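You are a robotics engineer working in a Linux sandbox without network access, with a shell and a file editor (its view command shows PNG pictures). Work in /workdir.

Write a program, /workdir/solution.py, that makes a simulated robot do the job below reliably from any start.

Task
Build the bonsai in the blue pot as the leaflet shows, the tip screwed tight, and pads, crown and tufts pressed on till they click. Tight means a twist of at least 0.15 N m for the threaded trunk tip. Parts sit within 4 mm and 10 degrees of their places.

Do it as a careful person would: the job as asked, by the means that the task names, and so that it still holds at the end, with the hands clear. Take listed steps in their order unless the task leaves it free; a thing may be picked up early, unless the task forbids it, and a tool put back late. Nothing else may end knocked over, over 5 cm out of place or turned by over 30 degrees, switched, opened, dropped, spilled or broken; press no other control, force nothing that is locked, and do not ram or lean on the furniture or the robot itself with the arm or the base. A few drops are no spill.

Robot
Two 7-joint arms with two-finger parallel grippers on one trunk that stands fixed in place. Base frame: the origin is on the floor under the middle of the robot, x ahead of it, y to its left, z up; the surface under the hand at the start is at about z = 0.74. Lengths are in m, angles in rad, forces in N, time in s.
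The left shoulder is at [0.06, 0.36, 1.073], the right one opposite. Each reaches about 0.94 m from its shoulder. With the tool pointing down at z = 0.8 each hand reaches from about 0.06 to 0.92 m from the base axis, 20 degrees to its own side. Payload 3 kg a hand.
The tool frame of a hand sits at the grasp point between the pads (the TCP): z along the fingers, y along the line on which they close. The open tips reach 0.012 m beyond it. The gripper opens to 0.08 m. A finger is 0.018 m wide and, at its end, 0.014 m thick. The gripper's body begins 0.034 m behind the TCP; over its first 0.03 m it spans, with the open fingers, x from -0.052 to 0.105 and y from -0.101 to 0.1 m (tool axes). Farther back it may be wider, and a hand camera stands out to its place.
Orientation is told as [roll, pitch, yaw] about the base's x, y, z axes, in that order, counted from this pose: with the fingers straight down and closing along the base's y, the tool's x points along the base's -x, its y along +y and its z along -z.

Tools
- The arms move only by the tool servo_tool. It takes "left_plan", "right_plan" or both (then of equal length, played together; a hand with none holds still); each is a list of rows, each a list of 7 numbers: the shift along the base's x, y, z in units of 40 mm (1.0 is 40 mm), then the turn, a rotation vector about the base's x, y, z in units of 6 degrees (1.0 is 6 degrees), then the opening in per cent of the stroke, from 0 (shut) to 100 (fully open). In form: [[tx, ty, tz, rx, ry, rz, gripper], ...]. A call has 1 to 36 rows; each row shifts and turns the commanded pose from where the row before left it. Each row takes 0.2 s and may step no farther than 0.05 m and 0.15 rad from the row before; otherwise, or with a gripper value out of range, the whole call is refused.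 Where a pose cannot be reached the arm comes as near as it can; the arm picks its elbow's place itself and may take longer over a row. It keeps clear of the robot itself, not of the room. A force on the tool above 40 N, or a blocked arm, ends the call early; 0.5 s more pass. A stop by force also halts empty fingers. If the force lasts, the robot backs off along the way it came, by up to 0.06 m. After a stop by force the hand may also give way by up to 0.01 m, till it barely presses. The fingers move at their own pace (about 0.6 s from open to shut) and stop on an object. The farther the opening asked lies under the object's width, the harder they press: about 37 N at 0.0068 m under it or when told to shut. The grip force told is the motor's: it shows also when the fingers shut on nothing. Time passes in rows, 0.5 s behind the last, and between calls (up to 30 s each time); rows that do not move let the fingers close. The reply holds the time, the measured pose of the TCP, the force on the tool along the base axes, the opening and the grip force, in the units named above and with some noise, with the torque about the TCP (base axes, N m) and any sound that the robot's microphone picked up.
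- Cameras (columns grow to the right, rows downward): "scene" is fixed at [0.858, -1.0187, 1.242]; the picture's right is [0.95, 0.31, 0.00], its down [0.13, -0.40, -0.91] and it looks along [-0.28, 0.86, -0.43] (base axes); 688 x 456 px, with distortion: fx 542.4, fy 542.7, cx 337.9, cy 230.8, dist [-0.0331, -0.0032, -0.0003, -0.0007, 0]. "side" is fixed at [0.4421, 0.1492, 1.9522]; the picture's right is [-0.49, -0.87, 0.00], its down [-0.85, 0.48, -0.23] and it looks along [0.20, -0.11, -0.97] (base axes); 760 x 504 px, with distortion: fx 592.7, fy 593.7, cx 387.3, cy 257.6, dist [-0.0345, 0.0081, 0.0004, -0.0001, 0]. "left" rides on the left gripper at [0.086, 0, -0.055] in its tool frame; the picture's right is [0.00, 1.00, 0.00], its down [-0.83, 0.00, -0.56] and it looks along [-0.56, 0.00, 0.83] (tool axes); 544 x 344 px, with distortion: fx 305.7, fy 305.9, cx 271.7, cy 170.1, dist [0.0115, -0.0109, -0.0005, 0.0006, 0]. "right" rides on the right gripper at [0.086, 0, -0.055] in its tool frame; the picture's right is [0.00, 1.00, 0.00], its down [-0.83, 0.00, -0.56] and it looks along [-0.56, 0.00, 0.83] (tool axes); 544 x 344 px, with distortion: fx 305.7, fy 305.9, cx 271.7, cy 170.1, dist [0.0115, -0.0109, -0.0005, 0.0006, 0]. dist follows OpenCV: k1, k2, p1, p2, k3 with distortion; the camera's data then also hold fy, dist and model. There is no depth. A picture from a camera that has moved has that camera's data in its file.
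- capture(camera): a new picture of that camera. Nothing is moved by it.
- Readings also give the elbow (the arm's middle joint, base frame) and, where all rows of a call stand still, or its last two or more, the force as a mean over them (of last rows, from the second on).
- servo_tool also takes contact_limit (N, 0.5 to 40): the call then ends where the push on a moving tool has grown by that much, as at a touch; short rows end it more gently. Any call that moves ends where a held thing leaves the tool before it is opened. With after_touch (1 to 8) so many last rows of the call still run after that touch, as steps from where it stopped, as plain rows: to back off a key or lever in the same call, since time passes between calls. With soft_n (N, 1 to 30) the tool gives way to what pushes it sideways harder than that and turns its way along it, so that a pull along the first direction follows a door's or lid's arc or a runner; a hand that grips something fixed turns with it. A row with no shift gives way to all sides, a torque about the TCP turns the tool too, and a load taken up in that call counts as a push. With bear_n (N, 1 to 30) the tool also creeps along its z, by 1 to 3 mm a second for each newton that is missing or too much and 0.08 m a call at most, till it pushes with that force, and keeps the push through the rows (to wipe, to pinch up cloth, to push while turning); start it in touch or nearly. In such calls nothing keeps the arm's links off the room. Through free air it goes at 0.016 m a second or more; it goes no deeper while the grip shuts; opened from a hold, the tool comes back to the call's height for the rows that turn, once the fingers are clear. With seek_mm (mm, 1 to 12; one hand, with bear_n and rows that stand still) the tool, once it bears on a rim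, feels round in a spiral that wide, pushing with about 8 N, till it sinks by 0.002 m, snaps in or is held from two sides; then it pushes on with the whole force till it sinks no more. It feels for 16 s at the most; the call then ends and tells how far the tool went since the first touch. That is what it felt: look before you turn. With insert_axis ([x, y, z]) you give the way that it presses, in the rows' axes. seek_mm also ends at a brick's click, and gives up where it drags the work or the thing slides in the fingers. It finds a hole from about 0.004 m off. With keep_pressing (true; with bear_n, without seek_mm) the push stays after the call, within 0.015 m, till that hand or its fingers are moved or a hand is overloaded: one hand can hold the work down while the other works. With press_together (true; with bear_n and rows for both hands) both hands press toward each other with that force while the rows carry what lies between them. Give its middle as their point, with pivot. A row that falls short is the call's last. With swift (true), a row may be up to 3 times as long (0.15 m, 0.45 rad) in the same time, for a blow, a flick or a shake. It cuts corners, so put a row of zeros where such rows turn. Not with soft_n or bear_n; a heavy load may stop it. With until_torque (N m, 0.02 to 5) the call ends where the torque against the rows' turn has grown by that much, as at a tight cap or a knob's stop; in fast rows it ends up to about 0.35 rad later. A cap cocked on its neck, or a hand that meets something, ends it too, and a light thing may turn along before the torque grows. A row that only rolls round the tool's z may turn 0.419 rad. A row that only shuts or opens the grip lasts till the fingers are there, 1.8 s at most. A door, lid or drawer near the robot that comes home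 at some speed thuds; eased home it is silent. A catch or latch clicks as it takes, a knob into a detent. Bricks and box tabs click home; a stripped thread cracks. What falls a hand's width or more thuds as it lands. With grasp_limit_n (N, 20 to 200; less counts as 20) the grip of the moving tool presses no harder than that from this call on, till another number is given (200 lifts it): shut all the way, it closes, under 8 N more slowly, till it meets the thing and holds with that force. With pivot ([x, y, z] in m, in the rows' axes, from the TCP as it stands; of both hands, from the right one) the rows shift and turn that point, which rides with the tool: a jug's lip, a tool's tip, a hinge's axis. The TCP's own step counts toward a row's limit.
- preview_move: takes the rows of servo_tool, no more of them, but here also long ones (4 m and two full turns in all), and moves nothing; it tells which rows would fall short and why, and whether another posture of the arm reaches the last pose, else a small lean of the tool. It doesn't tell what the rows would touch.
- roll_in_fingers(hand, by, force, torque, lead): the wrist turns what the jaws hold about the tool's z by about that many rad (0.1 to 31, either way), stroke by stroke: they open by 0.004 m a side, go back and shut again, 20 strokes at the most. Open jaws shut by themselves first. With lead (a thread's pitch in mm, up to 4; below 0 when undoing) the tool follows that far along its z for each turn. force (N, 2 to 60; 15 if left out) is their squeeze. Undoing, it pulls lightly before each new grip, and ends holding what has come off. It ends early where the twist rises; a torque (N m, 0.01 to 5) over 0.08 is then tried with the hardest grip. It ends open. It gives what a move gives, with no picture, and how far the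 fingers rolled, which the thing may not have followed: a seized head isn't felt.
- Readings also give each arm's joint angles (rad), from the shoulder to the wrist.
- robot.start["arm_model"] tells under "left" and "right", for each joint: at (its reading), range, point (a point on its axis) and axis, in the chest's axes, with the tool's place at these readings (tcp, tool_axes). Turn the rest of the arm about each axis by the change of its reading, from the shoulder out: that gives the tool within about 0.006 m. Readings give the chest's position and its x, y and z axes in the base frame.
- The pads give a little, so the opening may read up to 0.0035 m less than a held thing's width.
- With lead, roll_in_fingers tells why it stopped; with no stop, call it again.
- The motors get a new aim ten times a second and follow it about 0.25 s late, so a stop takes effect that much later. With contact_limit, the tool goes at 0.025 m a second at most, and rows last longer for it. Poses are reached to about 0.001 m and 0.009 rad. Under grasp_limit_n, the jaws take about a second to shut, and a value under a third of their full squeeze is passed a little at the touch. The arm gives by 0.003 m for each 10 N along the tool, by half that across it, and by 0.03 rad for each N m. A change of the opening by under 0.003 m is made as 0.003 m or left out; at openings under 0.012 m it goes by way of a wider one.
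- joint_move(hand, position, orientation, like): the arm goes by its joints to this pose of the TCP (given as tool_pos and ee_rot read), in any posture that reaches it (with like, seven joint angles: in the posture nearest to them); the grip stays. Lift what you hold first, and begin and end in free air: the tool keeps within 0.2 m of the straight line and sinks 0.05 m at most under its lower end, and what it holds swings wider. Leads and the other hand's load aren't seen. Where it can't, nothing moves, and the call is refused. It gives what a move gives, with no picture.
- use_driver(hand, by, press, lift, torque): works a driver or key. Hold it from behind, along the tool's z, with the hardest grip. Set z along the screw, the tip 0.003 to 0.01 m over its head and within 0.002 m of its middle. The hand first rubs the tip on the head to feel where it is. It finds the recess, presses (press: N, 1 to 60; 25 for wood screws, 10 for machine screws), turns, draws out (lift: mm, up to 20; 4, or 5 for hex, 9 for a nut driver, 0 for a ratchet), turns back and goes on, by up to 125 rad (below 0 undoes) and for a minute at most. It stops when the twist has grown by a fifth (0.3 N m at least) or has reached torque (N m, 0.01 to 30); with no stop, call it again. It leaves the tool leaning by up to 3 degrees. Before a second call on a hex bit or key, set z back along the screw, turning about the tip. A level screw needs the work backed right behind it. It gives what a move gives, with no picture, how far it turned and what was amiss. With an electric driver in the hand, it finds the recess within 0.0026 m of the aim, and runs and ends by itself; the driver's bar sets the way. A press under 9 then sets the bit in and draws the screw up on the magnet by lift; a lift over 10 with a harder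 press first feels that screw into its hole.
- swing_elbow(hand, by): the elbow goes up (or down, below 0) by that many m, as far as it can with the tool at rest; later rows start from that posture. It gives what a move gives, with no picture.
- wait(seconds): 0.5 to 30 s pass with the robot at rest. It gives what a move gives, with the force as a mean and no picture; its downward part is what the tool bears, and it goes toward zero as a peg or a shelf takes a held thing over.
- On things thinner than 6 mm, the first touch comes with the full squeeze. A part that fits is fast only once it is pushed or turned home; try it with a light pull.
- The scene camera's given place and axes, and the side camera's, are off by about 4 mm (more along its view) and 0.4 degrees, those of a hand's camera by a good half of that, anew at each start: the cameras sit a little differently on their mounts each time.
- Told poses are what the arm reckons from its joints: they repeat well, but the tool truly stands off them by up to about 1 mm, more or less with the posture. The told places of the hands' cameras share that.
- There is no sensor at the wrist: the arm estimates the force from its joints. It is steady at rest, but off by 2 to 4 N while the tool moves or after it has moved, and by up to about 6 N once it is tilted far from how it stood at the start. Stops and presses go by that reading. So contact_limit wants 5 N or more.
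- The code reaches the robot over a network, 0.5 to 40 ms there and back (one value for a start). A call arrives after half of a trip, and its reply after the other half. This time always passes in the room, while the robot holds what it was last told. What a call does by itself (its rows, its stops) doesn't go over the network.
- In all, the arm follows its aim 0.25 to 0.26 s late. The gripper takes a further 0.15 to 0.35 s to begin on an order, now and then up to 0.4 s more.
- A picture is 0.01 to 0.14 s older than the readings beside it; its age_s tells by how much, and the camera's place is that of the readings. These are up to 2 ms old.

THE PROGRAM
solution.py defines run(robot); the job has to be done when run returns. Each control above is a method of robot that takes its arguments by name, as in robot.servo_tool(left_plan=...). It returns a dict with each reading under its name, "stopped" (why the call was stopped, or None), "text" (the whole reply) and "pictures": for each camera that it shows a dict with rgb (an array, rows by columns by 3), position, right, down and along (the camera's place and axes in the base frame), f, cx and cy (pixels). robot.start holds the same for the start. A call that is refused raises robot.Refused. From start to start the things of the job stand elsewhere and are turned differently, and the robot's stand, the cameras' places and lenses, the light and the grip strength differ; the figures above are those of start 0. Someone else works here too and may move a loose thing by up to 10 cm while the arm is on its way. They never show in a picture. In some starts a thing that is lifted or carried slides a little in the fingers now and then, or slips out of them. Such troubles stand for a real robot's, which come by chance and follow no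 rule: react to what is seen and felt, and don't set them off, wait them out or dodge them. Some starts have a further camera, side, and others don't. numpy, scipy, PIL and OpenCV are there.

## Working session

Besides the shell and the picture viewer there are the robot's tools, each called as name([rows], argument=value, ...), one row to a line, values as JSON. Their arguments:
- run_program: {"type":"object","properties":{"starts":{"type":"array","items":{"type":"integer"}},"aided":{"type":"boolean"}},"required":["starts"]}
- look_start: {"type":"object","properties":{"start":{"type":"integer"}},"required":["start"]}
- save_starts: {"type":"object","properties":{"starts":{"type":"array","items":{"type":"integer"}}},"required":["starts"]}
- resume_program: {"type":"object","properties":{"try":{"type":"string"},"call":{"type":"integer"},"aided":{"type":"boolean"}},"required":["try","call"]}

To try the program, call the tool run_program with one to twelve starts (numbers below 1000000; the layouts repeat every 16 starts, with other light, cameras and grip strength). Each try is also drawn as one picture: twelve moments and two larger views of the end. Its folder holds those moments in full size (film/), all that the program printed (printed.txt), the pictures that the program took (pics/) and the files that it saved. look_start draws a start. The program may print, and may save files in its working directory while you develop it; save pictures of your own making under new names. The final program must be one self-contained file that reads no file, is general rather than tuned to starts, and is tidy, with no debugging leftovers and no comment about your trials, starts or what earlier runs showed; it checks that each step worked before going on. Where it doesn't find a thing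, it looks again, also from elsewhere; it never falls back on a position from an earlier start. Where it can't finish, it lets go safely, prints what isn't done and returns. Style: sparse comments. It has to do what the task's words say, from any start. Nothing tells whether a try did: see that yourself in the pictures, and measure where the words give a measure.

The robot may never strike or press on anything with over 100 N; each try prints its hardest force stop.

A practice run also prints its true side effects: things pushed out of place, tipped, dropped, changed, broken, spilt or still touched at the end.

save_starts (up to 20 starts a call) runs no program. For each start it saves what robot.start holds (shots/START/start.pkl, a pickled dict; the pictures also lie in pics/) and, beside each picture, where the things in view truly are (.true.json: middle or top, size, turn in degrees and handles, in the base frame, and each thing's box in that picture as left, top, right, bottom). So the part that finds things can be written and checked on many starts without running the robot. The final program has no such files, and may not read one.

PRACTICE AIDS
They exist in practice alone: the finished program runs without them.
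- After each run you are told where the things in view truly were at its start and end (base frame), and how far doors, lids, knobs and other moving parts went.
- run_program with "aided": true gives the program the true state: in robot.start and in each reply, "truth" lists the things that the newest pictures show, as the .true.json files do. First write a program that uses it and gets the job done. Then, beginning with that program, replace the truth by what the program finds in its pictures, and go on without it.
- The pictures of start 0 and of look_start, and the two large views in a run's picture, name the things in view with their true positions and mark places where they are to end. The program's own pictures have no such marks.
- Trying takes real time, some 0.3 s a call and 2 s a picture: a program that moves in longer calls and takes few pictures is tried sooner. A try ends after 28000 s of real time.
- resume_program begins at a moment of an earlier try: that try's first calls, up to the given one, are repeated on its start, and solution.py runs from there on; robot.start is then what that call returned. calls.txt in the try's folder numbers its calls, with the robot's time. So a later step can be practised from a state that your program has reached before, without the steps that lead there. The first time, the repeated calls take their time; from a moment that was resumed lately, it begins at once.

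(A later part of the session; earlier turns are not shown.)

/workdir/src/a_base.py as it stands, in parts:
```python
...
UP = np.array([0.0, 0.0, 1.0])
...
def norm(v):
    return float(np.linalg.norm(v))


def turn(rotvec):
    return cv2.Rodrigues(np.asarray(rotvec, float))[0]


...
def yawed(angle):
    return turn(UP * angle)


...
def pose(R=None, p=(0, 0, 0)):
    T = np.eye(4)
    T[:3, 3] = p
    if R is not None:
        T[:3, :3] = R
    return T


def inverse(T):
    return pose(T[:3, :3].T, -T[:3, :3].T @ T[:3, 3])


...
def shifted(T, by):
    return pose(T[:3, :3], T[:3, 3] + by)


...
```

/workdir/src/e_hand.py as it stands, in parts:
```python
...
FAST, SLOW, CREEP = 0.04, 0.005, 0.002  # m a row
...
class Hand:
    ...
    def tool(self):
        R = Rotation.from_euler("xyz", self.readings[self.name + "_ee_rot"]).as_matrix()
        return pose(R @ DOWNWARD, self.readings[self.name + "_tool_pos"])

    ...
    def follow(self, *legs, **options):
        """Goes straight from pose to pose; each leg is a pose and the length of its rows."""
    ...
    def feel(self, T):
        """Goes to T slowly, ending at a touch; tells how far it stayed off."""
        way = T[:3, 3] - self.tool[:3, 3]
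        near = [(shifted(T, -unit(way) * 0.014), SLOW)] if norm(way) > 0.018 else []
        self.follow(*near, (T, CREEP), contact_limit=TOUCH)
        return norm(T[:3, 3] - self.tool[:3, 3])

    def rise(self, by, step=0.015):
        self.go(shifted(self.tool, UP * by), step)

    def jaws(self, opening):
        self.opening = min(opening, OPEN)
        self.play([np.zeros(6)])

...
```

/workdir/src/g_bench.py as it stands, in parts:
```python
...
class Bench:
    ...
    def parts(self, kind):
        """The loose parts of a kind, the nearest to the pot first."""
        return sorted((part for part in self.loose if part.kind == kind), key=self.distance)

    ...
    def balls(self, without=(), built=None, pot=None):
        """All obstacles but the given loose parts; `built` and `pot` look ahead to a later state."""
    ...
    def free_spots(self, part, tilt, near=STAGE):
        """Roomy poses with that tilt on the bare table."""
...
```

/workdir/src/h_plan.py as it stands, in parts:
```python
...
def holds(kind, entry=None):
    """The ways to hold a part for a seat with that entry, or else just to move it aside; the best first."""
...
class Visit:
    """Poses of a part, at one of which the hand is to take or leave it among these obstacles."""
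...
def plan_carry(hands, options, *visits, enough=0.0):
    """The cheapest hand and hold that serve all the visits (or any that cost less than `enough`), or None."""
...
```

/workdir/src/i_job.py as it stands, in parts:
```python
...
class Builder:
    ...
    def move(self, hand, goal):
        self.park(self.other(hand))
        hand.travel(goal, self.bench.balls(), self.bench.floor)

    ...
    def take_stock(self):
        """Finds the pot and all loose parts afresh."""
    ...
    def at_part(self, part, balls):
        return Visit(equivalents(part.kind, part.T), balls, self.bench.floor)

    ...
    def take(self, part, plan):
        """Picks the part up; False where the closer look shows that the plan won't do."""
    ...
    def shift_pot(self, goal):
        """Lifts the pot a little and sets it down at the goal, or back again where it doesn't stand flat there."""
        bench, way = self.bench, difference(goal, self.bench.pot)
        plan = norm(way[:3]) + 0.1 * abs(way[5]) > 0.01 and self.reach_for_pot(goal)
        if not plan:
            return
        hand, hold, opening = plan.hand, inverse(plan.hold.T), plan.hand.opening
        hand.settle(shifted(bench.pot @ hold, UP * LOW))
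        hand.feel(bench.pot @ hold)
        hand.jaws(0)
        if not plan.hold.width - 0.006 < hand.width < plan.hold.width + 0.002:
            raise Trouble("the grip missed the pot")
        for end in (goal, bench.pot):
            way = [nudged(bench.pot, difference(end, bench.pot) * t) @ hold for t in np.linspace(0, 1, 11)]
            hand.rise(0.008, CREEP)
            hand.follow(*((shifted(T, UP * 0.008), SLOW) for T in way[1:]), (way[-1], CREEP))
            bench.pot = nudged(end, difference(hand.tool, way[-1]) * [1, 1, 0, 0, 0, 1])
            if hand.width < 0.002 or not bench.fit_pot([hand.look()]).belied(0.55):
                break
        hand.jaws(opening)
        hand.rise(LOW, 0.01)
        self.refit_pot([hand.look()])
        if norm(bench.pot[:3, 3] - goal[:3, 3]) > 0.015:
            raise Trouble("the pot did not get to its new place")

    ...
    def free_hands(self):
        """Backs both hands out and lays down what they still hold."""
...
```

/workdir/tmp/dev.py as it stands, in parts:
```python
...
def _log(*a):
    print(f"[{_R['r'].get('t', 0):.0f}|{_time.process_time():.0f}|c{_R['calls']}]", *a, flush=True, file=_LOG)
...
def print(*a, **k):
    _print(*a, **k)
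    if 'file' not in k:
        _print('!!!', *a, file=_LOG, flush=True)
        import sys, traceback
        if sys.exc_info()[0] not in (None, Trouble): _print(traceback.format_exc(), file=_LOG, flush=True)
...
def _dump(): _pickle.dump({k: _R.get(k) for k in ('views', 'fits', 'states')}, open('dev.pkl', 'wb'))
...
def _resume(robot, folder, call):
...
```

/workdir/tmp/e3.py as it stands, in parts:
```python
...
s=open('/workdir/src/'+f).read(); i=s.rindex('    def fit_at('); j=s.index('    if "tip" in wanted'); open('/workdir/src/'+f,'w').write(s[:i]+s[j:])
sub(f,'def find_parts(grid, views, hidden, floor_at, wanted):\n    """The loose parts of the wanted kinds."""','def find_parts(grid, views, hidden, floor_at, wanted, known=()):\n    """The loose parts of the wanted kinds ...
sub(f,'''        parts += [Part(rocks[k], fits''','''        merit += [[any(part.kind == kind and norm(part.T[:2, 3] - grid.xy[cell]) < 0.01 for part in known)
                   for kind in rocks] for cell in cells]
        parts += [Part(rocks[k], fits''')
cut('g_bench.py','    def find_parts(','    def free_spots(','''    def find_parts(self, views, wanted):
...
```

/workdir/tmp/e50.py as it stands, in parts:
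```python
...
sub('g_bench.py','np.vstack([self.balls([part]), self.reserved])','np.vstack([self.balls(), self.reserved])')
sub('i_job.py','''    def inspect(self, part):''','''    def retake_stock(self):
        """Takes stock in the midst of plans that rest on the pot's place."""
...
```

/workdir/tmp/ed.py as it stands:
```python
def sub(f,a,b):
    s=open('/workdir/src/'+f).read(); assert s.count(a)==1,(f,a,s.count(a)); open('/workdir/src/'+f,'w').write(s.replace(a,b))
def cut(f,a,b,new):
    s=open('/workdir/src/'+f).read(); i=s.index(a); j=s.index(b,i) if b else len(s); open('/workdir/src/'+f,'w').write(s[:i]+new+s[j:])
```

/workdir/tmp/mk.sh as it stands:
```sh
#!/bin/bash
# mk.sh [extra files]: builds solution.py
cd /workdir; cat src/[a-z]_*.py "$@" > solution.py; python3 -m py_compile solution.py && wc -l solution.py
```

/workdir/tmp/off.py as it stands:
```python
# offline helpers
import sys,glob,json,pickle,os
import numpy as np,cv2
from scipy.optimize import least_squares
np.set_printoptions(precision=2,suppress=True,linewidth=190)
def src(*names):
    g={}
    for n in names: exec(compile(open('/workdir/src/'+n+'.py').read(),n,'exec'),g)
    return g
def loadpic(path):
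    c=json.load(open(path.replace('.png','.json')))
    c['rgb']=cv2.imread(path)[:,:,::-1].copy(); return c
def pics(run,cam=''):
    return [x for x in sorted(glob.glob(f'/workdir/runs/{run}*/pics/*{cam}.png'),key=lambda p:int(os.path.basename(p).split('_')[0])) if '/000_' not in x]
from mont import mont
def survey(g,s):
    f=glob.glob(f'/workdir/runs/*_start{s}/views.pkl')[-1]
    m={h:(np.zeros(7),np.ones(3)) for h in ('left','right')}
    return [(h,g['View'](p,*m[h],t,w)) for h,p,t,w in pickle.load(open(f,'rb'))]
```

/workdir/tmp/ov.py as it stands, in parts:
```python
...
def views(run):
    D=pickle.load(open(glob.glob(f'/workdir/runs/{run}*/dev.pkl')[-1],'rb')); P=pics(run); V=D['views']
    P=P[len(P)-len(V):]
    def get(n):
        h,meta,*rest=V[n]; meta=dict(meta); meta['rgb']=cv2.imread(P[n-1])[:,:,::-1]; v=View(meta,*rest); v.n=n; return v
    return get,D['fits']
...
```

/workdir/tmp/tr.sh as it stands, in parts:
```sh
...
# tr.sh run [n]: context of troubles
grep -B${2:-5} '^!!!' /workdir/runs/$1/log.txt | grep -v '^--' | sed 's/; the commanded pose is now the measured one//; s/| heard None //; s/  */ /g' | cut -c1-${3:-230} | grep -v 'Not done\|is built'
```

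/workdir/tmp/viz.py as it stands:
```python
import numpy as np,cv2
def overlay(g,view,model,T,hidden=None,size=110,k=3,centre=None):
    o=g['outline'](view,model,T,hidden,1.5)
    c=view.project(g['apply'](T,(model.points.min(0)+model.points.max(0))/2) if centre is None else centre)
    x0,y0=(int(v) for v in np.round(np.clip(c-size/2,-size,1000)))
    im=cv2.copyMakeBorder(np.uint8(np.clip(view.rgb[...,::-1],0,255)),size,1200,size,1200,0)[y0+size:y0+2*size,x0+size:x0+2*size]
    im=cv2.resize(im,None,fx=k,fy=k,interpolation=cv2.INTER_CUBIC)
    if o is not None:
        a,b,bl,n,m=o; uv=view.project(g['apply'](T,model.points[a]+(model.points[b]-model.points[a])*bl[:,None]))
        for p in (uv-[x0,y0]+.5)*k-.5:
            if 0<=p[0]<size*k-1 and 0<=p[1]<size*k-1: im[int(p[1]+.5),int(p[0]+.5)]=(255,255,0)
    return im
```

View /workdir/runs/042_start100/film.png

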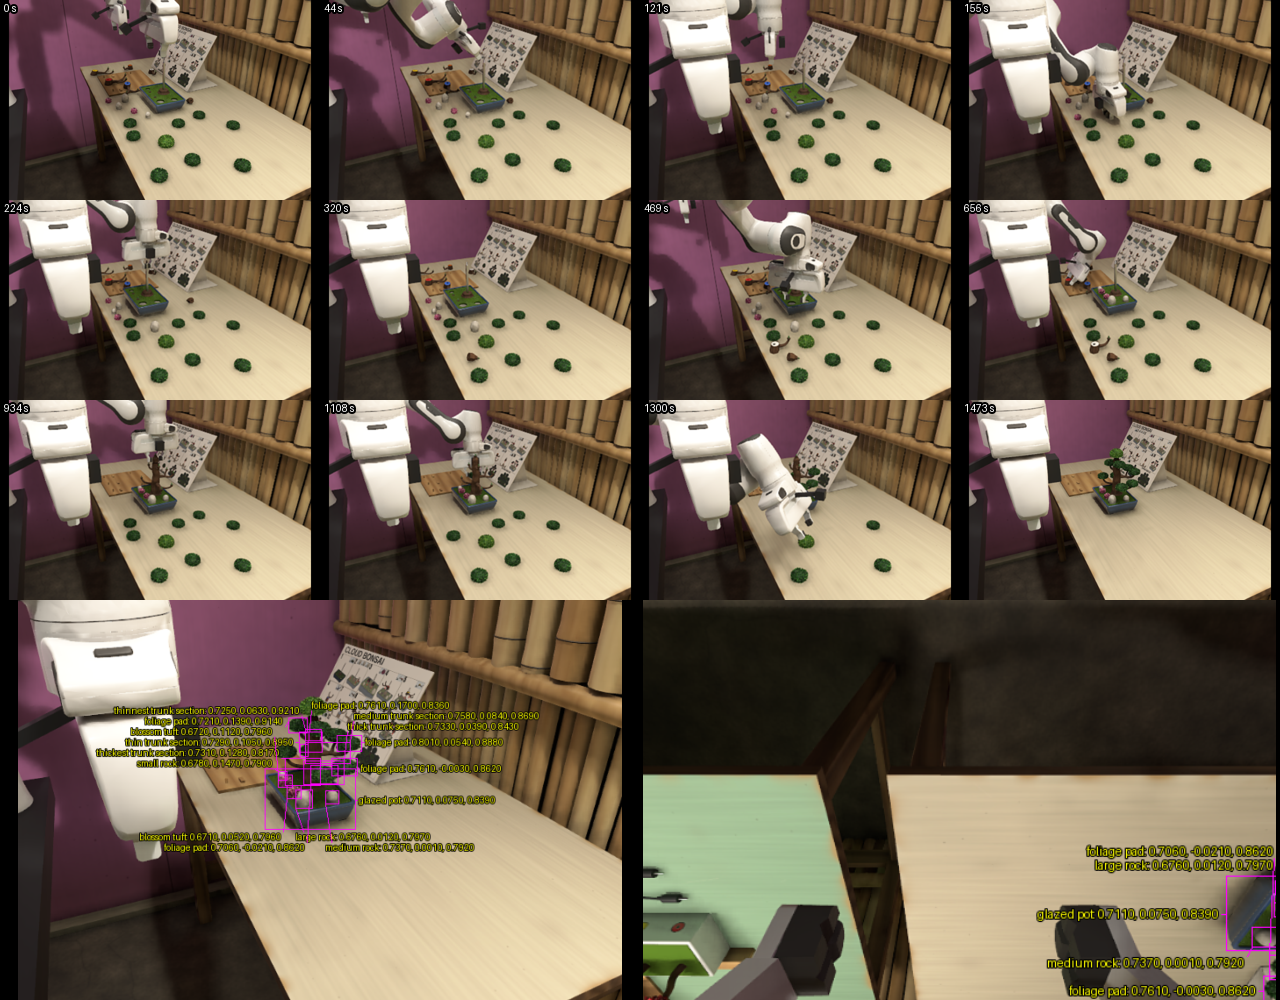

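```bash
cd /workdir/tmp; grep -A3 -B2 'gripped' ../runs/042_start109/log.txt ../runs/042_start100/log.txt -h| cut -c1-170; python3 - <<'EOF'
from ov import *
for r,ns in (('042_start100',(29,30,31)),('042_start109',(25,26,27))):
    get,f=views(r)
    for n in ns: v=get(n); print(n,v.tool[:3,3].round(4).tolist(),v.tool[:3,2].round(3).tolist(),v.width, v.told[:3,3].round(4).tolist())
EOF
python3 ov.py 0 1 2 042_start100 pot:29 gripped:30 042_start109 gripped:26 pot:27
```

```text
[166|49|c81]    pot [25] [ 0.3 -0.1  1. ]mm [-0. -0. -0.]deg share 0.94 n703 last 0.94 n703
[166|49|c81] looks_bare True [23, 24, 25]
[179|49|c87]    gripped [26] [1.3 1.2 2.9]mm [0.  0.  0.1]deg share 0.59 n782 last 0.59 n782
[181|49|c90]    pot [27] [ 2.3  0.6 -0.5]mm [ 0. -0.  0.]deg share 0.94 n671 last 0.94 n671
[181|49|c90] >> make_room 
[181|58|c90] == 0 large rock
--
[210|45|c112]    pot [29] [-0.5  0.4  0.4]mm [-0.  0.  0.]deg share 0.96 n700 last 0.96 n700
[210|45|c112] looks_bare True [27, 28, 29]
[224|45|c118]    gripped [30] [-0.1 -1.3  6.8]mm [-0.1  0.1 -0.1]deg share 0.81 n783 last 0.81 n783
[227|45|c121]    pot [31] [ 0.6 -0.5  0.3]mm [-0.  0. -0.]deg share 0.96 n680 last 0.96 n680
[227|45|c121] >> move_aside ('tip', array([863.2,  -1.3]))
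[227|48|c121] plan tip right cost 3.49 lean 157 w 41 at [0.6 7.1 6.5] drop 0 from [856.2  12.7 759.3] z[0.58, 0.18, -0.8] h11.5 to [ 553.  -278.1  760.8] z[0.0, 0.0, -1.0
--
[340|65|c175]    pot [48] [-0.4  0.6  0.8]mm [-0.  0. -0.]deg share 0.97 n707 last 0.97 n707
[340|65|c175] looks_bare True [46, 47, 48]
[352|65|c183]    gripped [49] [-0.1 -1.2  6.9]mm [-0.1  0.1 -0. ]deg share 0.76 n782 last 0.76 n782
[356|65|c186]    pot [50] [-0.   1.5  0.3]mm [-0.  0.  0.]deg share 0.97 n679 last 0.97 n679
[356|65|c186] >> make_room 
[356|72|c186] >> move_aside ('white', array([849.1, 426.4]))
29 [0.7619, 0.0771, 0.9633] [0.0, -0.002, -1.0] 0.0285 [0.7615, 0.163, 1.017]
30 [0.6811, 0.0779, 0.9252] [-0.003, -0.002, -1.0] 0.008 [0.6813, 0.1635, 0.9792]
31 [0.6805, 0.077, 0.9697] [-0.003, -0.005, -1.0] 0.029 [0.6805, 0.1632, 1.0231]
25 [0.7366, 0.0573, 0.9639] [-0.0, -0.002, -1.0] 0.0288 [0.8222, 0.0544, 1.018]
26 [0.6624, 0.0608, 0.9251] [-0.002, 0.006, -1.0] 0.008 [0.744, 0.0871, 0.9791]
27 [0.6617, 0.0611, 0.9705] [0.0, 0.006, -1.0] 0.0288 [0.7431, 0.0872, 1.0246]
```

View /workdir/tmp/a.png

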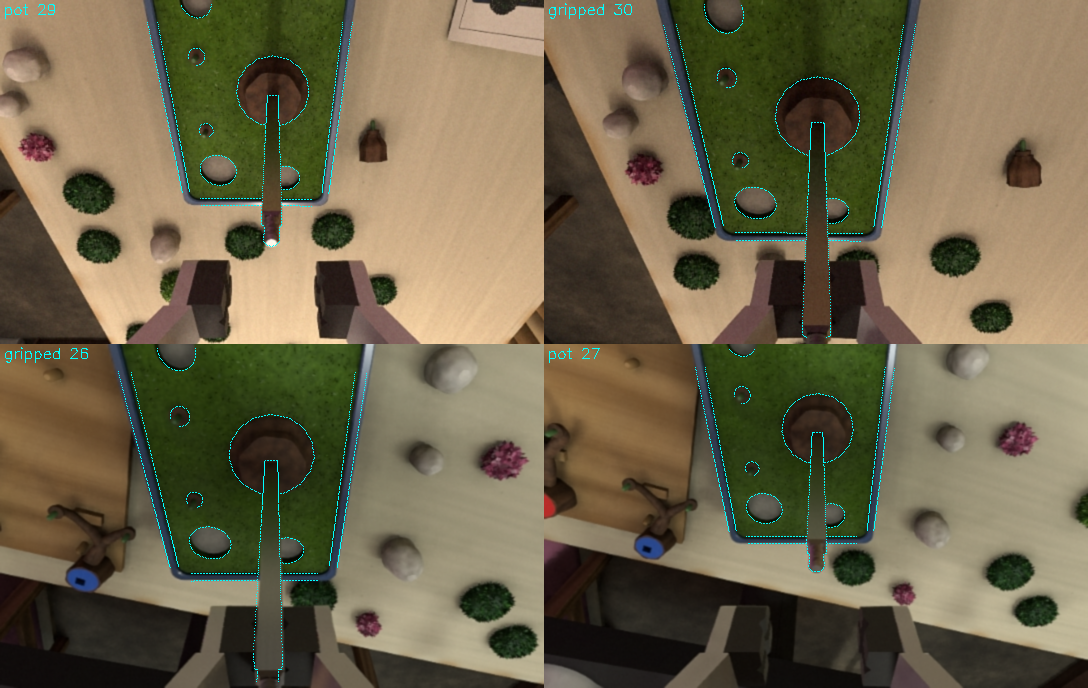

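```bash
cd /workdir/tmp; cat > e51.py <<'EOF'
from ed import *
sub('i_job.py','''            hand.follow(*((shifted(T, UP * 0.008), SLOW) for T in way[1:]), (way[-1], CREEP))
''','''            hand.follow(*((shifted(T, UP * 0.008), SLOW) for T in way[1:]))
            hand.feel(way[-1])
''')
EOF
python3 e51.py; cat > x2.py <<'EOF'
def run(robot):
    B=_resume(robot,'042_start100',50); b=B.bench
    try:
        tuft=min(b.parts('tuft'),key=b.distance); b.loose.remove(tuft)
        f=Bench.looks_bare; Bench.looks_bare=lambda s,*a:(f(s,*a),True)[1]
        note=Hand.note
        def n2(s,r):
            _log('     F',r[s.name+'_force'],'z',r[s.name+'_tool_pos'][2]); return note(s,r)
        rp=Builder.reach_for_pot
        def rp2(s,g):
            p=rp(s,g); Hand.note=n2; return p
        Builder.reach_for_pot=rp2
        try: B.shift_pot(shifted(b.pot,[-.08,0,0]))
        except Trouble as e: print(e)
        Hand.note=note; Builder.reach_for_pot=rp; Bench.looks_bare=f
        B.free_hands(); B.take_stock()
        B.shift_pot(shifted(B.pot_home,[-.08,0,0]))
    finally: _dump()
EOF
bash mk.sh tmp/dev.py tmp/x2.py
```

```text
2391 solution.py
```

resume_program(try="042_start100", call=50)

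```text
start 100: the program ran to its end; ended at 332 s after 144 calls; force stops 0; side effects: none; picture: runs/043_start100/film.png
truly, at the start (base frame, m): glazed pot middle [0.745, 0.07, 0.839], turned -90.0 degrees; large rock middle [0.597, 0.145, 0.76], turned -84.0 degrees; medium rock middle [0.55, 0.09, 0.755], turned 71.0 degrees; small rock middle [0.639, -0.031, 0.753], turned -148.0 degrees; thickest trunk section middle [0.615, 0.348, 0.768], turned -178.0 degrees; thick trunk section middle [0.578, 0.54, 0.755], turned -3.0 degrees; medium trunk section middle [0.649, 0.233, 0.764], turned 179.0 degrees; thin trunk section middle [0.843, 0.405, 0.759], turned 83.0 degrees; thinnest trunk section middle [0.736, 0.533, 0.759], turned -144.0 degrees; blossom tuft middle [0.524, 0.167, 0.75], turned -66.0 degrees; blossom tuft middle [0.6, 0.029, 0.75], turned -100.0 degrees; foliage pad middle [0.539, -0.14, 0.75], turned 178.0 degrees; foliage pad middle [0.555, -0.054, 0.75], turned 125.0 degrees; foliage pad middle [0.667, -0.338, 0.75], turned -67.0 degrees; foliage pad middle [0.914, -0.229, 0.75], turned -69.0 degrees; foliage pad middle [0.835, -0.11, 0.75], turned -94.0 degrees
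truly, at the end (base frame, m): glazed pot middle [0.665, 0.07, 0.839], turned -90.0 degrees; large rock middle [0.628, -0.127, 0.76], turned -16.0 degrees; medium rock middle [0.55, 0.09, 0.755], turned 71.0 degrees; small rock middle [0.522, 0.007, 0.753], turned -37.0 degrees; thickest trunk section middle [0.615, 0.348, 0.768], turned -178.0 degrees; thick trunk section middle [0.578, 0.54, 0.755], turned -3.0 degrees; medium trunk section middle [0.649, 0.233, 0.764], turned 179.0 degrees; thin trunk section middle [0.843, 0.405, 0.759], turned 83.0 degrees; thinnest trunk section middle [0.736, 0.533, 0.759], turned -144.0 degrees; blossom tuft middle [0.524, 0.167, 0.75], turned -66.0 degrees; blossom tuft middle [0.744, -0.284, 0.75], turned -100.0 degrees; foliage pad middle [0.539, -0.14, 0.75], turned 178.0 degrees; foliage pad middle [0.555, -0.054, 0.75], turned 125.0 degrees; foliage pad middle [0.667, -0.338, 0.75], turned -67.0 degrees; foliage pad middle [0.914, -0.229, 0.75], turned -69.0 degrees; foliage pad middle [0.835, -0.11, 0.75], turned -94.0 degrees
the pot did not get to its new place
```

```bash
cd /workdir; d=$(ls -d runs/* | tail -1); echo $d; sed 's/; the commanded pose is now the measured one//; s/| heard None //; s/  */ /g' $d/log.txt | grep -v 'elbow\| part \[' | cut -c1-200
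```

```text
runs/043_start100
[86|1|c50] >> shift_pot [-80. 0. 0.]mm [0. 0. 0.]deg
[86|1|c50] >> move_aside ('small rock', array([638.5, -30.9]))
[86|1|c50] plan small rock left cost 0.04 lean -0 w 22 at [0. 0. 2.5] drop 0 from [638.5 -30.9 755.5] z[0.0, 0.0, -1.0] h9.4 to [522.5 7.5 755.6] z[0.0, 0.0, -1.0] h120.0
[110|2|c66] took small rock w 0.0192 grip 34.3
[123|2|c73] >> move_aside ('large rock', array([595.5, 143.1]))
[123|3|c73] plan large rock left cost 0.24 lean -0 w 36 at [0. 0. 2.5] drop 0 from [595.5 143.1 761.4] z[-0.0, -0.0, -1.0] h22.4 to [ 627.5 -127.5 761.6] z[0.0, 0.0, -1.0] h90.0
[140|3|c84] took large rock w 0.0335 grip 34.1
[168|4|c99] pot [7] [-0.3 0.3 0.6]mm [-0. 0. 0.]deg share 0.96 n705 last 0.96 n705
[168|5|c99] looks_bare False [5, 6, 7]
[168|5|c100] F [0.3, 0.4, 0.1] z 0.9625
[168|5|c101] F [0.7, 0.0, 0.1] z 0.9179
[172|5|c102] F [-0.8, 0.7, 0.4] z 0.9179
[173|5|c103] F [0.6, -1.2, -17.9] z 0.918
[174|5|c104] F [1.4, 0.1, -17.6] z 0.9331
[179|5|c105] F [0.3, 0.1, -15.9] z 0.9308
[181|5|c106] gripped [8] [-0.2 -4.7 0.4]mm [0. 0. 2.1]deg share 0.25 n770 last 0.25 n770
[181|5|c107] F [0.1, 0.0, -18.6] z 0.9385
[182|5|c108] F [1.4, -0.4, -18.4] z 0.9247
[188|5|c109] F [0.6, 0.1, -18.5] z 0.918
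[189|5|c110] gripped [9] [0.3 0. 0.6]mm [-0. -0. -0.]deg share 0.96 n785 last 0.96 n785
[189|5|c111] F [-0.1, 0.2, 1.5] z 0.9199
[190|5|c112] F [0.2, -0.5, 0.3] z 0.9625
[193|5|c113] pot [10] [ 0.5 -0.1 0.5]mm [-0. 0. -0.1]deg share 0.96 n708 last 0.96 n708
!!! the pot did not get to its new place
[256|12|c153] inspect tuft [599.7 28.4 740.1] z[0.0, 0.0, 1.0] h0.0 True True 25
[256|12|c153] pot [746.3 68.6 740.4] z[-0.0, 0.0, 1.0] h-90.2 mounts [array([-0.1, -0.1, -1.4, 3.3, -3.1, -1.7, 3.7]), array([ 2.4, -1.6, 1.3, 1.5, 5.5, -2.1, -0.7])]
[256|12|c153] loose 20 [('crown', 630, -223, 0), ('pad', 725, -133, 0), ('pad', 668, -340, 0), ('pad', 543, -360, 0), ('pad', 833, -110, 0), ('pad', 555, -55, 0), ('pad', 793, -425, 0), ('pad', 538, -
[256|12|c153] >> shift_pot [-80.7 0.8 -0.3]mm [0.1 0.1 0.2]deg
[256|12|c153] >> move_aside ('tuft', array([599.7, 28.4]))
[256|13|c153] plan tuft right cost 0.21 lean -0 w 28 at [0. 0. 5.] drop 0 from [599.7 28.4 754.1] z[0.0, 0.0, -1.0] h180.0 to [ 745. -285. 754.1] z[0.0, 0.0, -1.0] h180.0
[281|13|c169] took tuft w 0.0257 grip 33.5
[302|14|c176] travel left [-0.4 -0.5 -0.8]mm [ 0.1 -0.1 -0.2]deg ik [1.39, 0.46, -0.89, 2.26, 0.0, 0.07, -2.5] real [0.86, 0.32, -0.44, 2.19, -0.88, 0.18, -1.83]
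[315|14|c183] pot [30] [0. 0.3 0.3]mm [-0. 0. -0.1]deg share 0.97 n704 last 0.97 n704
[315|14|c183] looks_bare True [28, 29, 30]
[329|14|c191] gripped [31] [0.1 0.1 0.7]mm [-0. -0. -0.]deg share 0.96 n784 last 0.96 n784
[332|14|c194] pot [32] [0.3 0.5 0.3]mm [-0. 0. 0.]deg share 0.97 n699 last 0.97 n699
```

```bash
cd /workdir/tmp; cat > st.py <<'EOF'
import re,glob,sys,collections
for d in sorted(sum((glob.glob(f'/workdir/runs/{r}_*') for r in sys.argv[1:]),[])):
    L=open(d+'/log.txt').read().split('\n'); cur=None; S=[]
    for l in L:
        m=re.search(r'== (\d+) (\w+)',l)
        if m: cur=[m.group(2)[:3]]; S.append(cur)
        if cur is None: continue
        m=re.search(r'lowered to (\S+)',l)
        if m: cur.append('l%d'%round(float(m.group(1))))
        m=re.search(r'pressed (\d+) seek (\d)',l)
        if m: cur.append(('s' if m.group(2)!='0' else 'p')+m.group(1))
        if re.search(r'heard.*(snap|click)',l): cur.append('*')
        if l.startswith('!!!') and 'is built' not in l: cur.append('!')
    print(d[-12:],' '.join(c[0]+':'+''.join(c[1:]) for c in S if c[0] not in ('pad','tuf','cro')),'|',' '.join(''.join(c[1:]) for c in S if c[0] in ('pad','tuf','cro')))
EOF
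python3 st.py 041 042
```

```text
041_start100  | 
041_start102 lar:l-1 med:l-1 sma:l-1 red:l97 yel:l9 blu:l45 whi:l24 ora:l2 tip:l6 | l9*s19 l1*p19 l1*p19 l1p19*p24 l1*p19 l0*p19 l0*p19 l0*p19 l1*p19 l8s19*p24 l7*s19
041_start105 lar:l0 med:l-1 sma:l5l6l5l6l-1 red:l93 yel:l102s9l11 blu:l40 whi:l19 ora:l1 tip:l5 | l-1*p19 l6*s19 l0*p19 l0*p19 l0*p19 l0*p19 l0*p19 l1*p19 l7*s19 l7*s19 l1*p19
041_start106 lar:l0 med:l0 sma:l-1 red:l127s9l91 yel:l8 blu:l44 whi:l49s9l9 ora:l1 tip:l12s8 | l0*p19 l7*s19 l1*p19 l1*p19 l7s19*p24 l7*s19 l1*p19 l8*s19 l2*p19 l2*p19 l1*p19
041_start107 lar:l-1 med:l-1 sma:l-1 red:l34 yel:l7 blu:l44 whi:l22 ora:l1 tip:l12s8 | l-1p19*p24 l6*s19 l7*s19 l1*p19 l1*p19 l1*p19 l8*s19 l0*p19 l1*p19 l1*p19 l1*p19
041_start108 lar:l0 med:l0 sma:l-1 red:l127s9l36 yel:l65 blu:l38 whi:l22 ora:l2 tip:l5 | l1*p19 l0p19*p24 l0*p19 l1*p19 l6*s19 l0p19*p24 l0*p19 l6*s19 l1*p19 l1*p19 l6*s19
041_start109 lar:l-1 med:l-1 sma:l-1 red:l97 yel:l74 blu:l44 whi:l22 ora:l0 tip:! tip:l10s8 | l0p19p24p29 l6*s19 ! ! ! ! ! ! !!!
041_start110 lar:l-1 med:l-1 sma:l6l8l7l5l4l3 red:l36 yel:l10 blu:l44 whi:l22 ora:l0 tip:l13s8 | l6*s19 l7*s19 l1*p19 l1*p19 l7*s19 l7*s19 l4*s19 l1*p19 l7s19*p24 l1*p19 *l0
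042_start100 lar:l2 med:l-1 sma:l0 red:l127s9l34 yel:l101s9l6 blu:l76s9l2 whi:l50s9l32s9l14 ora:l1 tip:l8 | l7*s19 l6*s19 l1*p19 l6*s19 l6s19*p24 l7*s19 l1*p19 l1*p19 l3*p19 l1*p19 l7*s19
042_start103 lar:l-1 med:l-1 sma:l-1 red:l34 yel:l10 blu:l1 whi:l12 ora:l1 tip:l6 | l5*s19 l6*s19 l6s19*p24 l1*p19 l1*p19 l7*s19 l0*p19 l2*p19 l1*p19 l2p19*p24 l10*s19
042_start104 lar:l0 med:l0 sma:l0 red:l126s9l40 yel:l10 blu:l44 whi:l21 ora:l1 tip:l3 | l1*p19 l6*s19 l8*s19 l8*s19 l1*p19 l9*s19 l0*p19 l7*s19 l2*p19 l7*s19 l1*p19
042_start109 lar:l-1 med:l-1 sma:l-1 red:l33 yel:l73 blu:l45 whi:l20 ora:l0 tip:l11s8 | l1*p19 l0*p19 l1*p19 l0*p19 l1*p19 l1*p19 l1*p19 l0*p19 l1*p19 l1*p19 l7*s19
042_start112 lar:l-1 med:l-1 sma:l-2 red:l99 yel:l8 blu:l0 whi:l50s9l10 ora:l23s9l1 tip:l12s8 | l7*s19 l5*s19 l1*p19 l6*s19 l6*s19 l1p19*p24 l6s19*p24 l1*p19 l7*s19 l2*p19 l6*s19
042_start113 lar:! lar:l1 med:l6l6l-1 sma:l-1 red:l35 yel:l101s9l7 blu:l49 whi:l2 ora:l22s9l1 tip:l5 | l0*p19 l7*s19 l0*p19 l1*p19 l1*p19 l1*p19 l1*p19 l7*s19 l2*p19 l3*p19 l8*s19
```

```bash
cd /workdir; for d in runs/0[2-4]*; do [ -f $d/printed.txt ] && { t=$(grep -hv '^\[\|^ \|Traceback\|^$' $d/printed.txt | cut -c1-75 | sed 's/ on the .* section//' | uniq | head -6 | tr '\n' ';'); echo "$(basename $d) $t"; }; done | grep -v '^[0-9a-z_]* The bonsai is built.;$' | grep -v '^[0-9a-z_]* $' | cut -c1-260 | tail -62
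```

```text
020_start7 tip: no grasp takes the tip to its place;ValueError: operands could not be broadcast together with shapes (0,280,510;
021_start3 medium rock: no grasp takes the medium rock to its place;Not done: medium rock, small rock, tuft, tuft, red section, yellow section,;
021_start7 tip: no grasp takes the tip to its place;Not done: tip, pad, pad on the y;
024_start1 medium rock: the medium rock did not find its hollow;tip: the tip did not get tight;tip: no tip was found;Not done: pad, pad on the yellow;
025_start1 {'t': 696.4, 'right_tool_pos': [0.6251, -0.18, 0.9495], 'right_ee_rot': [-0;{'t': 761.0, 'right_tool_pos': [0.6249, -0.1818, 0.9464], 'right_ee_rot': [;{'t': 817.1, 'right_tool_pos': [0.6251, -0.1812, 0.9449], 'right_ee_rot': [;{'t': 887.2, 'right_t
026_start1 696.4 [0.6251, -0.18, 0.9495] 1.339 [1.1, -0.1, 1.0] [-0.02, 0.19, 0.12] 0.;761.3 [0.6248, -0.1815, 0.9476] -1.981 [1.5, 0.4, 1.1] [-0.15, 0.22, -0.1] ;836.0 [0.6245, -0.1814, 0.9489] -0.258 [1.8, -0.4, 0.9] [0.01, 0.2, 0.06] 0;876.1 [0.6247, -0.181
027_start1 715.9 0.9482 -104 1.1 0.07 0.0384 0.1 None None 6.301 3 [('glazed po', [0.6;744.6 0.9471 -105 1.1 0.08 0.0384 0.0 None None 6.301 3 [('glazed po', [0.6;773.3 0.946 -106 0.0 0.09 0.0387 0.1 None None 6.301 3 [('glazed po', [0.60;802.1 0.9449 -107 0.6
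028_start1 748.9 [0.6249, -0.1814, 0.9472] None 14.992 6 1.316;810.2 [0.6245, -0.1813, 0.945] None 11.537 6 0.353;831.4 48 0.5 [(0.08, None, 0.07, None), (0.12, None, 0.07, None), (0.16, No;846.7 48 1.4 [(0.08, 8, 0.05, None), (0.12, None, 0.02, None), (0.16, 
029_start1 pad: no clear way for the left arm;The bonsai is built.;
030_start64 medium rock: the medium rock is not where it was;The bonsai is built.;
030_start67 tuft: the tuft is not where it was;The bonsai is built.;
030_start69 large rock: the large rock is not where it was;large rock: the large rock did not find its hollow;small rock: the small rock is not where it was;small rock: no clear way for the left arm;<run_path>.Trouble: no clear way for the left arm;
030_start71 large rock: the fingers met something beside the tip;tip: no grasp takes the tip to its place;Not done: tip, pad, pad on the y;
030_start75 white section: the white is not where it was;The bonsai is built.;
030_start79 large rock: the white is not where it was;white section: no grasp takes the white to its place;Not done: white section, orange section, tip, pad, pad o;
032_start71 t: 146.6;left_tool_pos: [0.7252, 0.1105, 0.7749];left_ee_rot: [0.063, -0.054, 1.38];left_force: [-1.0, -0.2, 0.2];left_moment: [0.11, -0.13, 0.02];left_gripper_width: 0.0356;
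033_start71 141.9 [0.651, 0.791, -0.379, 1.457, 0.291, 1.037, 1.606] [0.3001, 0.2161, 1;143.0 [0.487, 0.756, -0.162, 1.463, 0.112, 1.014, 1.702] [0.3101, 0.2431, 1;144.5 [0.866, 0.89, -0.686, 1.438, 0.565, 1.105, 1.47] [0.2851, 0.1761, 1.2;145.9 [0.529, 0.764,
034_start80 large rock: the left arm met something;red section: the left arm met something;yellow section: the left arm met something;The bonsai is built.;
034_start84 large rock: the large rock did not find its hollow;large rock: no large rock was found;Not done: large rock, medium rock, small rock, tuft, tuft, red section, yel;
034_start85 pad did not click;pad: the pot is not where it was;The bonsai is built.;
034_start86 red section: the red has shifted in the fingers;pad: the right arm met something;The bonsai is built.;
034_start95 red section: the fingers met something beside the red;Not done: red section, yellow section, blue section, white section, orange ;
035_start88 white the white is not where it was;
036_start88 ValueError: cannot reshape array of size 65664 into shape (56,newaxis,3);
039_start100 tip: no grasp takes the tip to its place;Not done: tip, pad, pad on the y;
039_start101 medium rock: the medium rock slipped out;The bonsai is built.;
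039_start102 large rock: the large rock slipped out;The bonsai is built.;
039_start97 small rock: the small rock is not where it was;blue section: the blue slipped out;pad: the pad slipped out;The bonsai is built.;
039_start98 large rock: the orange is not where it was;The bonsai is built.;
039_start99 pad: the pad is not where it was;The bonsai is built.;
041_start100 large rock: the grip missed the pot;Not done: large rock, medium rock, small rock, tuft, tuft, red section, yel;
041_start109 tip: the pot is not where it was;pad: no grasp takes the pad to its place;pad: the pot is not where it was;Not done: pad, pad on the yellow;
042_start113 large rock: the large rock is not where it was;The bonsai is built.;
043_start100 the pot did not get to its new place;
```

```bash
cd /workdir; for f in $(grep -l 'slipped out\|left the tool' runs/*/log.txt runs/*/printed.txt 2>/dev/null | sed 's/printed.txt//; s/log.txt//' | sort -u); do echo "## $f"; grep -h -B3 'slipped out' $f/log.txt 2>/dev/null | sed 's/; the commanded pose is now the measured one//; s/| heard None //; s/  */ /g' | cut -c1-220 | head -12; done 2>&1 | head -70
```

```text
## runs/034_start80/
## runs/034_start86/
## runs/039_start101/
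[193|51|c98] part [27, 28] [-0.3 -0.2 -0. ]mm [ 0. -0. -0.]deg share 0.50 n141 last 0.44 n84
[198|51|c103] held [29] [ 4.1 -0.8 -0.7]mm [-0.1 0.2 0. ]deg share 0.92 n76 last 0.92 n76
[198|51|c104] right stopped: stopped in row 4 (right hand): the held thing left the tool F [1.4, 0.5, -1.3] w 0.0 z 0.7939 []
!!! medium rock: the medium rock slipped out
## runs/039_start102/
[337|41|c282] lowered to 13.0 (asked -3) off [ 3.1 3. 13. ]mm [-0. -0.2 -0.2]deg F [2.2, 2.2, 0.5] w 0.0281
[341|41|c287] lowered to 13.0 (asked -3) off [ 0.3 2.8 13. ]mm [0.2 0.1 0.3]deg F [1.4, 1.4, 0.9] w 0.0281
[345|41|c292] lowered to 13.9 (asked -3) off [-1.6 2.6 13.9]mm [-0.2 0.1 -0. ]deg F [2.6, -1.2, 1.5] w 0.0277
!!! large rock: the large rock slipped out
## runs/039_start97/
[552|124|c298] took blue w 0.0324 grip 35.0
[552|125|c299] right stopped: stopped in row 6 (right hand): the held thing left the tool F [0.1, 0.0, 0.6] w 0.0 z 0.865 []
[554|125|c299] travel right [-193.8 216.4 -200.7]mm [1.8 3.3 8.8]deg ik [0.27, 0.12, 0.01, 1.93, -0.0, 1.09, -3.01] real [0.42, 0.31, 0.36, 2.28, -0.08, 0.6, -2.61]
!!! blue section: the blue slipped out
--
[1055|177|c535] took pad w 0.0486 grip 35.1
[1055|177|c536] right stopped: stopped in row 8 (right hand): the held thing left the tool F [-0.1, -2.1, 0.9] w 0.0385 z 0.8957 []
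[1058|177|c536] travel right [-166.3 -92.4 -91.4]mm [-2.4 -0.7 26.1]deg ik [0.03, 0.32, 0.01, 1.83, 0.26, 1.29, -2.51] real [0.36, 0.07, -0.43, 2.46, 0.07, 0.98, -3.02]
!!! pad on the yellow section: the pad slipped out
## runs/041_start109/
```

```bash
cd /workdir; for r in 034_start80 034_start86; do echo "## $r"; grep -h -B2 -A1 'left the tool' runs/$r/log.txt | sed 's/; the commanded pose is now the measured one//; s/| heard None //; s/  */ /g' | cut -c1-200 | head -12; done; grep -h -A4 'slipped out' runs/039_start97/log.txt runs/039_start101/log.txt| grep 'loose' | cut -c1-420; echo; ls -d runs/03[4-9]* runs/04* | wc -l; for d in runs/03[0-9]* runs/04*; do [ -f $d/log.txt ] && python3 - $d <<'EOF'
import re,sys
L=open(sys.argv[1]+'/log.txt').read().split('\n'); out=[]; kind=None; first=False
for l in L:
    m=re.search(r'took (.*?) w',l)
    if m: kind=m.group(1); first=True
    m=re.search(r'held \[\d+\] \[\s*(\S+)\s+(\S+)\s+(\S+?)\s*\]mm',l)
    if m and first:
        first=False; v=[float(x) for x in m.groups()]
        if max(abs(v[0]),abs(v[2]))>4.5: out.append((kind,v))
if out: print(sys.argv[1],out)
EOF
done
```

```text
## 034_start80
[260|47|c128] part [29] [-0.5 0.3 2.9]mm [-0.2 0. -0. ]deg share 0.91 n397 last 0.91 n397
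[264|47|c132] part [29, 30] [-0.9 0.3 -1.1]mm [-0.9 -0. 0.3]deg share 0.77 n912 last 0.83 n514
[270|47|c138] left stopped: stopped in row 5 (left hand): the held thing left the tool F [-1.3, -0.5, -1.2] w 0.0 z 0.8017 []
!!! large rock: the left arm met something
--
[636|127|c352] part [85] [ 1.8 -0.6 -0.5]mm [-0.1 0.8 -0.9]deg share 0.76 n211 last 0.76 n211
[639|127|c356] part [85, 86] [-0.4 0.2 -0. ]mm [-0.3 -0.5 0.2]deg share 0.76 n475 last 0.95 n261
[645|127|c361] left stopped: stopped in row 5 (left hand): the held thing left the tool F [-0.7, 2.2, -0.8] w 0.0009 z 0.7998 []
!!! red section: the left arm met something
--
[737|139|c418] part [104] [ 0.3 -0.1 0.9]mm [ 0.2 -0.1 -0.2]deg share 0.93 n356 last 0.93 n356
[739|140|c421] part [104, 105] [-0.2 0.3 0.2]mm [-0.6 0.2 0. ]deg share 0.85 n867 last 0.90 n511
## 034_start86
[1077|143|c578] part [131] [ 1.8 -1.2 -0. ]mm [ 0. 0. -0.]deg share 0.99 n124 last 0.99 n124
[1080|143|c582] part [131, 132] [ 0.2 -0. -0.1]mm [-0. 0. -0.]deg share 0.99 n271 last 0.99 n146
[1086|143|c587] right stopped: stopped in row 6 (right hand): the held thing left the tool F [-0.1, 3.1, -1.2] w 0.0385 z 0.7972 []
!!! pad on the orange section: the right arm met something
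--
[1149|152|c630] part [145, 146] [ 0.2 -0.3 -0.1]mm [-0. 0. 0.]deg share 1.00 n261 last 1.00 n147
[1158|152|c637] took pad w 0.0486 grip 36.3
[1158|152|c638] right stopped: stopped in row 13 (right hand): the held thing left the tool | heard thud F [0.0, 2.2, -2.5] w 0.0 z 0.9224 []
[1161|152|c638] travel right [ -1.4 -254.9 -142.6]mm [-1.1 1.3 16.5]deg ik [0.6, 0.78, 0.03, 1.02, 0.23, 1.04, -0.69] real [0.14, 0.56, 0.19, 1.71, 0.34, 0.8, -1.44]
[596|132|c333] loose 13 [('crown', 748, -403, 0), ('pad', 420, -638, 0), ('pad', 310, -623, 0), ('pad', 378, -500, 0), ('pad', 628, -530, 0), ('pad', 443, -325, 0), ('pad', 365, -405, 0), ('pad', 400, -180, 0), ('pad', 468, -405, 0), ('blue', 356, 32, 4), ('white', 640, 226, 1), ('orange', 509, 331, 1), ('tip', 585, 92, 103)]
[1124|185|c576] loose 6 [('crown', 745, -400, 0), ('pad', 420, -638, 0), ('pad', 310, -623, 0), ('pad', 378, -500, 0), ('pad', 628, -533, 0), ('pad', 422, -388, 0)]
[268|60|c144] loose 19 [('crown', 678, -493, 0), ('pad', 413, -540, 0), ('pad', 413, -410, 0), ('pad', 475, 87, 0), ('pad', 390, -143, 0), ('pad', 638, -375, 0), ('pad', 493, -253, 0), ('pad', 605, -295, 0), ('pad', 698, -250, 0), ('tuft', 433, -53, 0), ('tuft', 348, 47, 0), ('red', 410, 268, 1), ('yellow', 518, 426, 18), ('blue', 414, 173, 1), ('white', 699, 254, 1), ('orange', 607, 211, 0), ('tip', 652, 59, 100), (

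36
runs/030_start75 [('crown', [4.8, 0.4, -0.3])]
runs/041_start102 [('pad', [5.0, 0.4, 1.2])]
runs/041_start106 [('tip', [-4.6, 0.1, -0.8])]
runs/042_start104 [('large rock', [5.2, 0.2, 0.3])]
runs/042_start112 [('small rock', [5.4, 0.3, -0.1])]
```

```bash
cd /workdir; sed -n '/^def largest_patch/,/^def grounded/p' src/f_find.py | sed -n '/^def doubt/,$p'; cd tmp; cat > x3.py <<'EOF'
def tumble(B,part,angle,h,near):
    b=B.bench; spots=b.free_spots(part,0,near); balls=b.balls([part])
    spots=sorted(spots,key=lambda T:norm(T[:2,3]-near))[:10]
    poses=np.array([shifted(pose(turn(yawed(a)[:,0]*np.radians(angle))@T[:3,:3],T[:3,3]),UP*h) for T in spots for a in np.arange(36)*np.pi/18])
    plan=plan_carry(B.hands,holds(part.kind)[:150],B.at_part(part,balls),Visit(poses,balls,b.floor,0.02),enough=3.5)
    if not plan: return _log('no plan',part.kind)
    hand=plan.hand
    if not B.take(part,plan): return
    B.move(hand,plan.goal@inverse(hand.hold)); hand.jaws(hand.width+.025); hand.part=None
    part.T=pose(None,[*plan.goal[:2,3],b.floor]); b.loose.append(part); hand.rise(.12); _log('dropped',part.kind,part.T[:2,3]*1e3)
EOF
cat > x2.py <<'EOF'
def run(robot):
    B=_resume(robot,'042_start103',56); b=B.bench
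    try:
        for kind,i,angle,h,near in (('pad',2,135,.11,(.5,-.15)),('crown',0,135,.12,(.55,-.3)),('tuft',0,135,.11,(.4,-.05)),('white',0,100,.11,(.6,.42)),('orange',0,120,.11,(.7,.25)),
                                  ('blue',0,130,.13,(.7,-.3)),('red',0,125,.15,(.55,-.5)),('yellow',0,120,.15,(.4,.5))):
            try: tumble(B,b.parts(kind)[i],angle,h,np.array(near))
            except Trouble as e: print(e); B.free_hands()
        B.take_stock()
    finally: _dump()
EOF
bash mk.sh tmp/dev.py tmp/x3.py tmp/x2.py
```

```text
def doubt(across, height, tilt, yaw):
    return np.array([across, across, height, tilt, tilt, yaw])


def fit_best(model, starts, views, hidden, spread, reaches=(5, 3, 2)):
    return max((fit_pose(model, T, views, spread, reaches, hidden=hidden) for T in starts), key=Fit.share)


def section_starts(name, disc, views, hidden, floor):
    """The likeliest poses of a section whose disc is at that point, by how well its twigs lie on bark."""
    _, top, _, twigs = SECTIONS[name]
    middle = np.array([*top[:2], SECTION_HEIGHT]) * MM
    spine = np.vstack([twig_line(nodes)[0][2:] for nodes in twigs]) * MM - middle
    leans = [np.zeros(3), *ring(0, 0, 0, 0.17, 6), *ring(0, 0, 0, 0.34, 10)]
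    turns = np.array([yawed(yaw) @ turn(lean) for yaw in np.radians(np.arange(0, 360, 4)) for lean in leans])
    points = disc + spine @ turns.transpose(0, 2, 1)
    score = -20 * np.maximum(floor - points[..., 2].min(1), 0) + turns[:, 2, 2]
    for view, mask in zip(views, hidden):
        uv = view.project(points)
        seen = view.inside(uv) * (1 - view.sample(uv, np.float32(mask)))
        lines = cv2.GaussianBlur(view.layer("bark"), (0, 0), 1) - cv2.GaussianBlur(view.layer("bark"), (0, 0), 8)
        score += 1.5 * (seen * (view.sample(uv, lines) - 0.05)).mean(1)
    return [pose(R, disc - R @ middle) for R in turns[np.argsort(-score)[:3]]]


def grounded(kind, T, floor):
2392 solution.py
```

resume_program(try="042_start103", call=56)

```text
start 103: the program crashed; ended at 294 s after 96 calls; force stops 1, the hardest at 40 N; side effects: pine trunk is still touched; picture: runs/044_start103/film.png
truly, at the start (base frame, m): glazed pot middle [0.591, 0.015, 0.839], turned -89.0 degrees; large rock middle [0.396, 0.103, 0.76], turned -67.0 degrees; medium rock middle [0.449, 0.036, 0.755], turned -103.0 degrees; small rock middle [0.444, -0.059, 0.753], turned -47.0 degrees; thickest trunk section middle [0.446, 0.329, 0.768], turned -176.0 degrees; thick trunk section middle [0.419, 0.521, 0.759], turned 131.0 degrees; medium trunk section middle [0.415, 0.209, 0.767], turned -94.0 degrees; thin trunk section middle [0.678, 0.39, 0.759], turned 104.0 degrees; thinnest trunk section middle [0.539, 0.241, 0.768], turned 7.0 degrees; blossom tuft middle [0.385, -0.054, 0.75], turned -159.0 degrees; blossom tuft middle [0.754, 0.062, 0.75], turned 133.0 degrees; foliage pad middle [0.382, 0.023, 0.75], turned -76.0 degrees; foliage pad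 middle [0.411, -0.137, 0.75], turned -92.0 degrees; foliage pad middle [0.585, -0.2, 0.75], turned 57.0 degrees; foliage pad middle [0.748, -0.184, 0.75], turned 63.0 degrees; foliage pad middle [0.395, -0.392, 0.75], turned -96.0 degrees
truly, at the end (base frame, m): glazed pot middle [0.591, 0.015, 0.839], turned -89.0 degrees; large rock middle [0.396, 0.103, 0.76], turned -67.0 degrees; medium rock middle [0.449, 0.036, 0.755], turned -103.0 degrees; small rock middle [0.444, -0.059, 0.753], turned -47.0 degrees; thickest trunk section middle [0.446, 0.329, 0.768], turned -176.0 degrees; thick trunk section middle [0.496, 0.594, 0.92], turned 21.0 degrees; medium trunk section middle [0.66, -0.275, 0.756], turned 20.0 degrees; thin trunk section middle [0.657, 0.491, 0.753], turned -136.0 degrees; thinnest trunk section middle [0.688, 0.222, 0.759], turned -92.0 degrees; blossom tuft middle [0.385, -0.054, 0.75], turned -159.0 degrees; blossom tuft middle [0.754, 0.062, 0.75], turned 133.0 degrees; foliage pad middle [0.382, 0.023, 0.75], turned -76.0 degrees; foliage pad middle [0.411, -0.137, 0.75], turned -92.0 degrees; foliage pad middle [0.585, -0.2, 0.75], turned 57.0 degrees; foliage pad middle [0.748, -0.184, 0.75], turned 63.0 degrees; foliage pad middle [0.395, -0.392, 0.75], turned -96.0 degrees
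the left arm met something
Traceback (most recent call last):
  File "solution.py", line 2389, in run
    try: tumble(B,b.parts(kind)[i],angle,h,np.array(near))
         ~~~~~~^^^^^^^^^^^^^^^^^^^^^^^^^^^^^^^^^^^^^^^^^^^
  File "solution.py", line 2382, in tumble
    B.move(hand,plan.goal@inverse(hand.hold)); hand.jaws(hand.width+.025); hand.part=None
    ~~~~~~^^^^^^^^^^^^^^^^^^^^^^^^^^^^^^^^^^^
  File "solution.py", line 1610, in move
    hand.travel(goal, self.bench.balls(), self.bench.floor)
    ~~~~~~~~~~~^^^^^^^^^^^^^^^^^^^^^^^^^^^^^^^^^^^^^^^^^^^^
  File "solution.py", line 912, in travel
    self.run_through(tools, goal)
    ~~~~~~~~~~~~~~~~^^^^^^^^^^^^^
  File "solution.py", line 2235, in g
    return after(f, self, *a, **k)
  File "solution.py", line 2348, in _rt
    try: f(self, tools, goal)
         ~^^^^^^^^^^^^^^^^^^^
  File "solution.py", line 928, in run_through
    self.go_through((way[0], 0.03), *((T, FAST) for T in way + [tools[-1]]))
    ~~~~~~~~~~~~~~~^^^^^^^^^^^^^^^^^^^^^^^^^^^^^^^^^^^^^^^^^^^^^^^^^^^^^^^^^
  File "solution.py", line 803, in go_through
    raise Trouble(f"the {self.name} arm met something")
<run_path>.Trouble: the left arm met something

During handling of the above exception, another exception occurred:

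Traceback (most recent call last):
  File "solution.py", line 2390, in run
    except Trouble as e: print(e); B.free_hands()
                                   ~~~~~~~~~~~~^^
  File "solution.py", line 2170, in free_hands
    hand.rise(bench.floor + 0.26 - hand.tool[2, 3])
    ~~~~~~~~~^^^^^^^^^^^^^^^^^^^^^^^^^^^^^^^^^^^^^^
  File "solution.py", line 819, in rise
    self.go(shifted(self.tool, UP * by), step)
    ~~~~~~~^^^^^^^^^^^^^^^^^^^^^^^^^^^^^^^^^^^
  File "solution.py", line 797, in go
    self.go_through((T, step))
    ~~~~~~~~~~~~~~~^^^^^^^^^^^
  File "solution.py", line 803, in go_through
    raise Trouble(f"the {self.name} arm met something")
<run_path>.Trouble: the left arm met something
```

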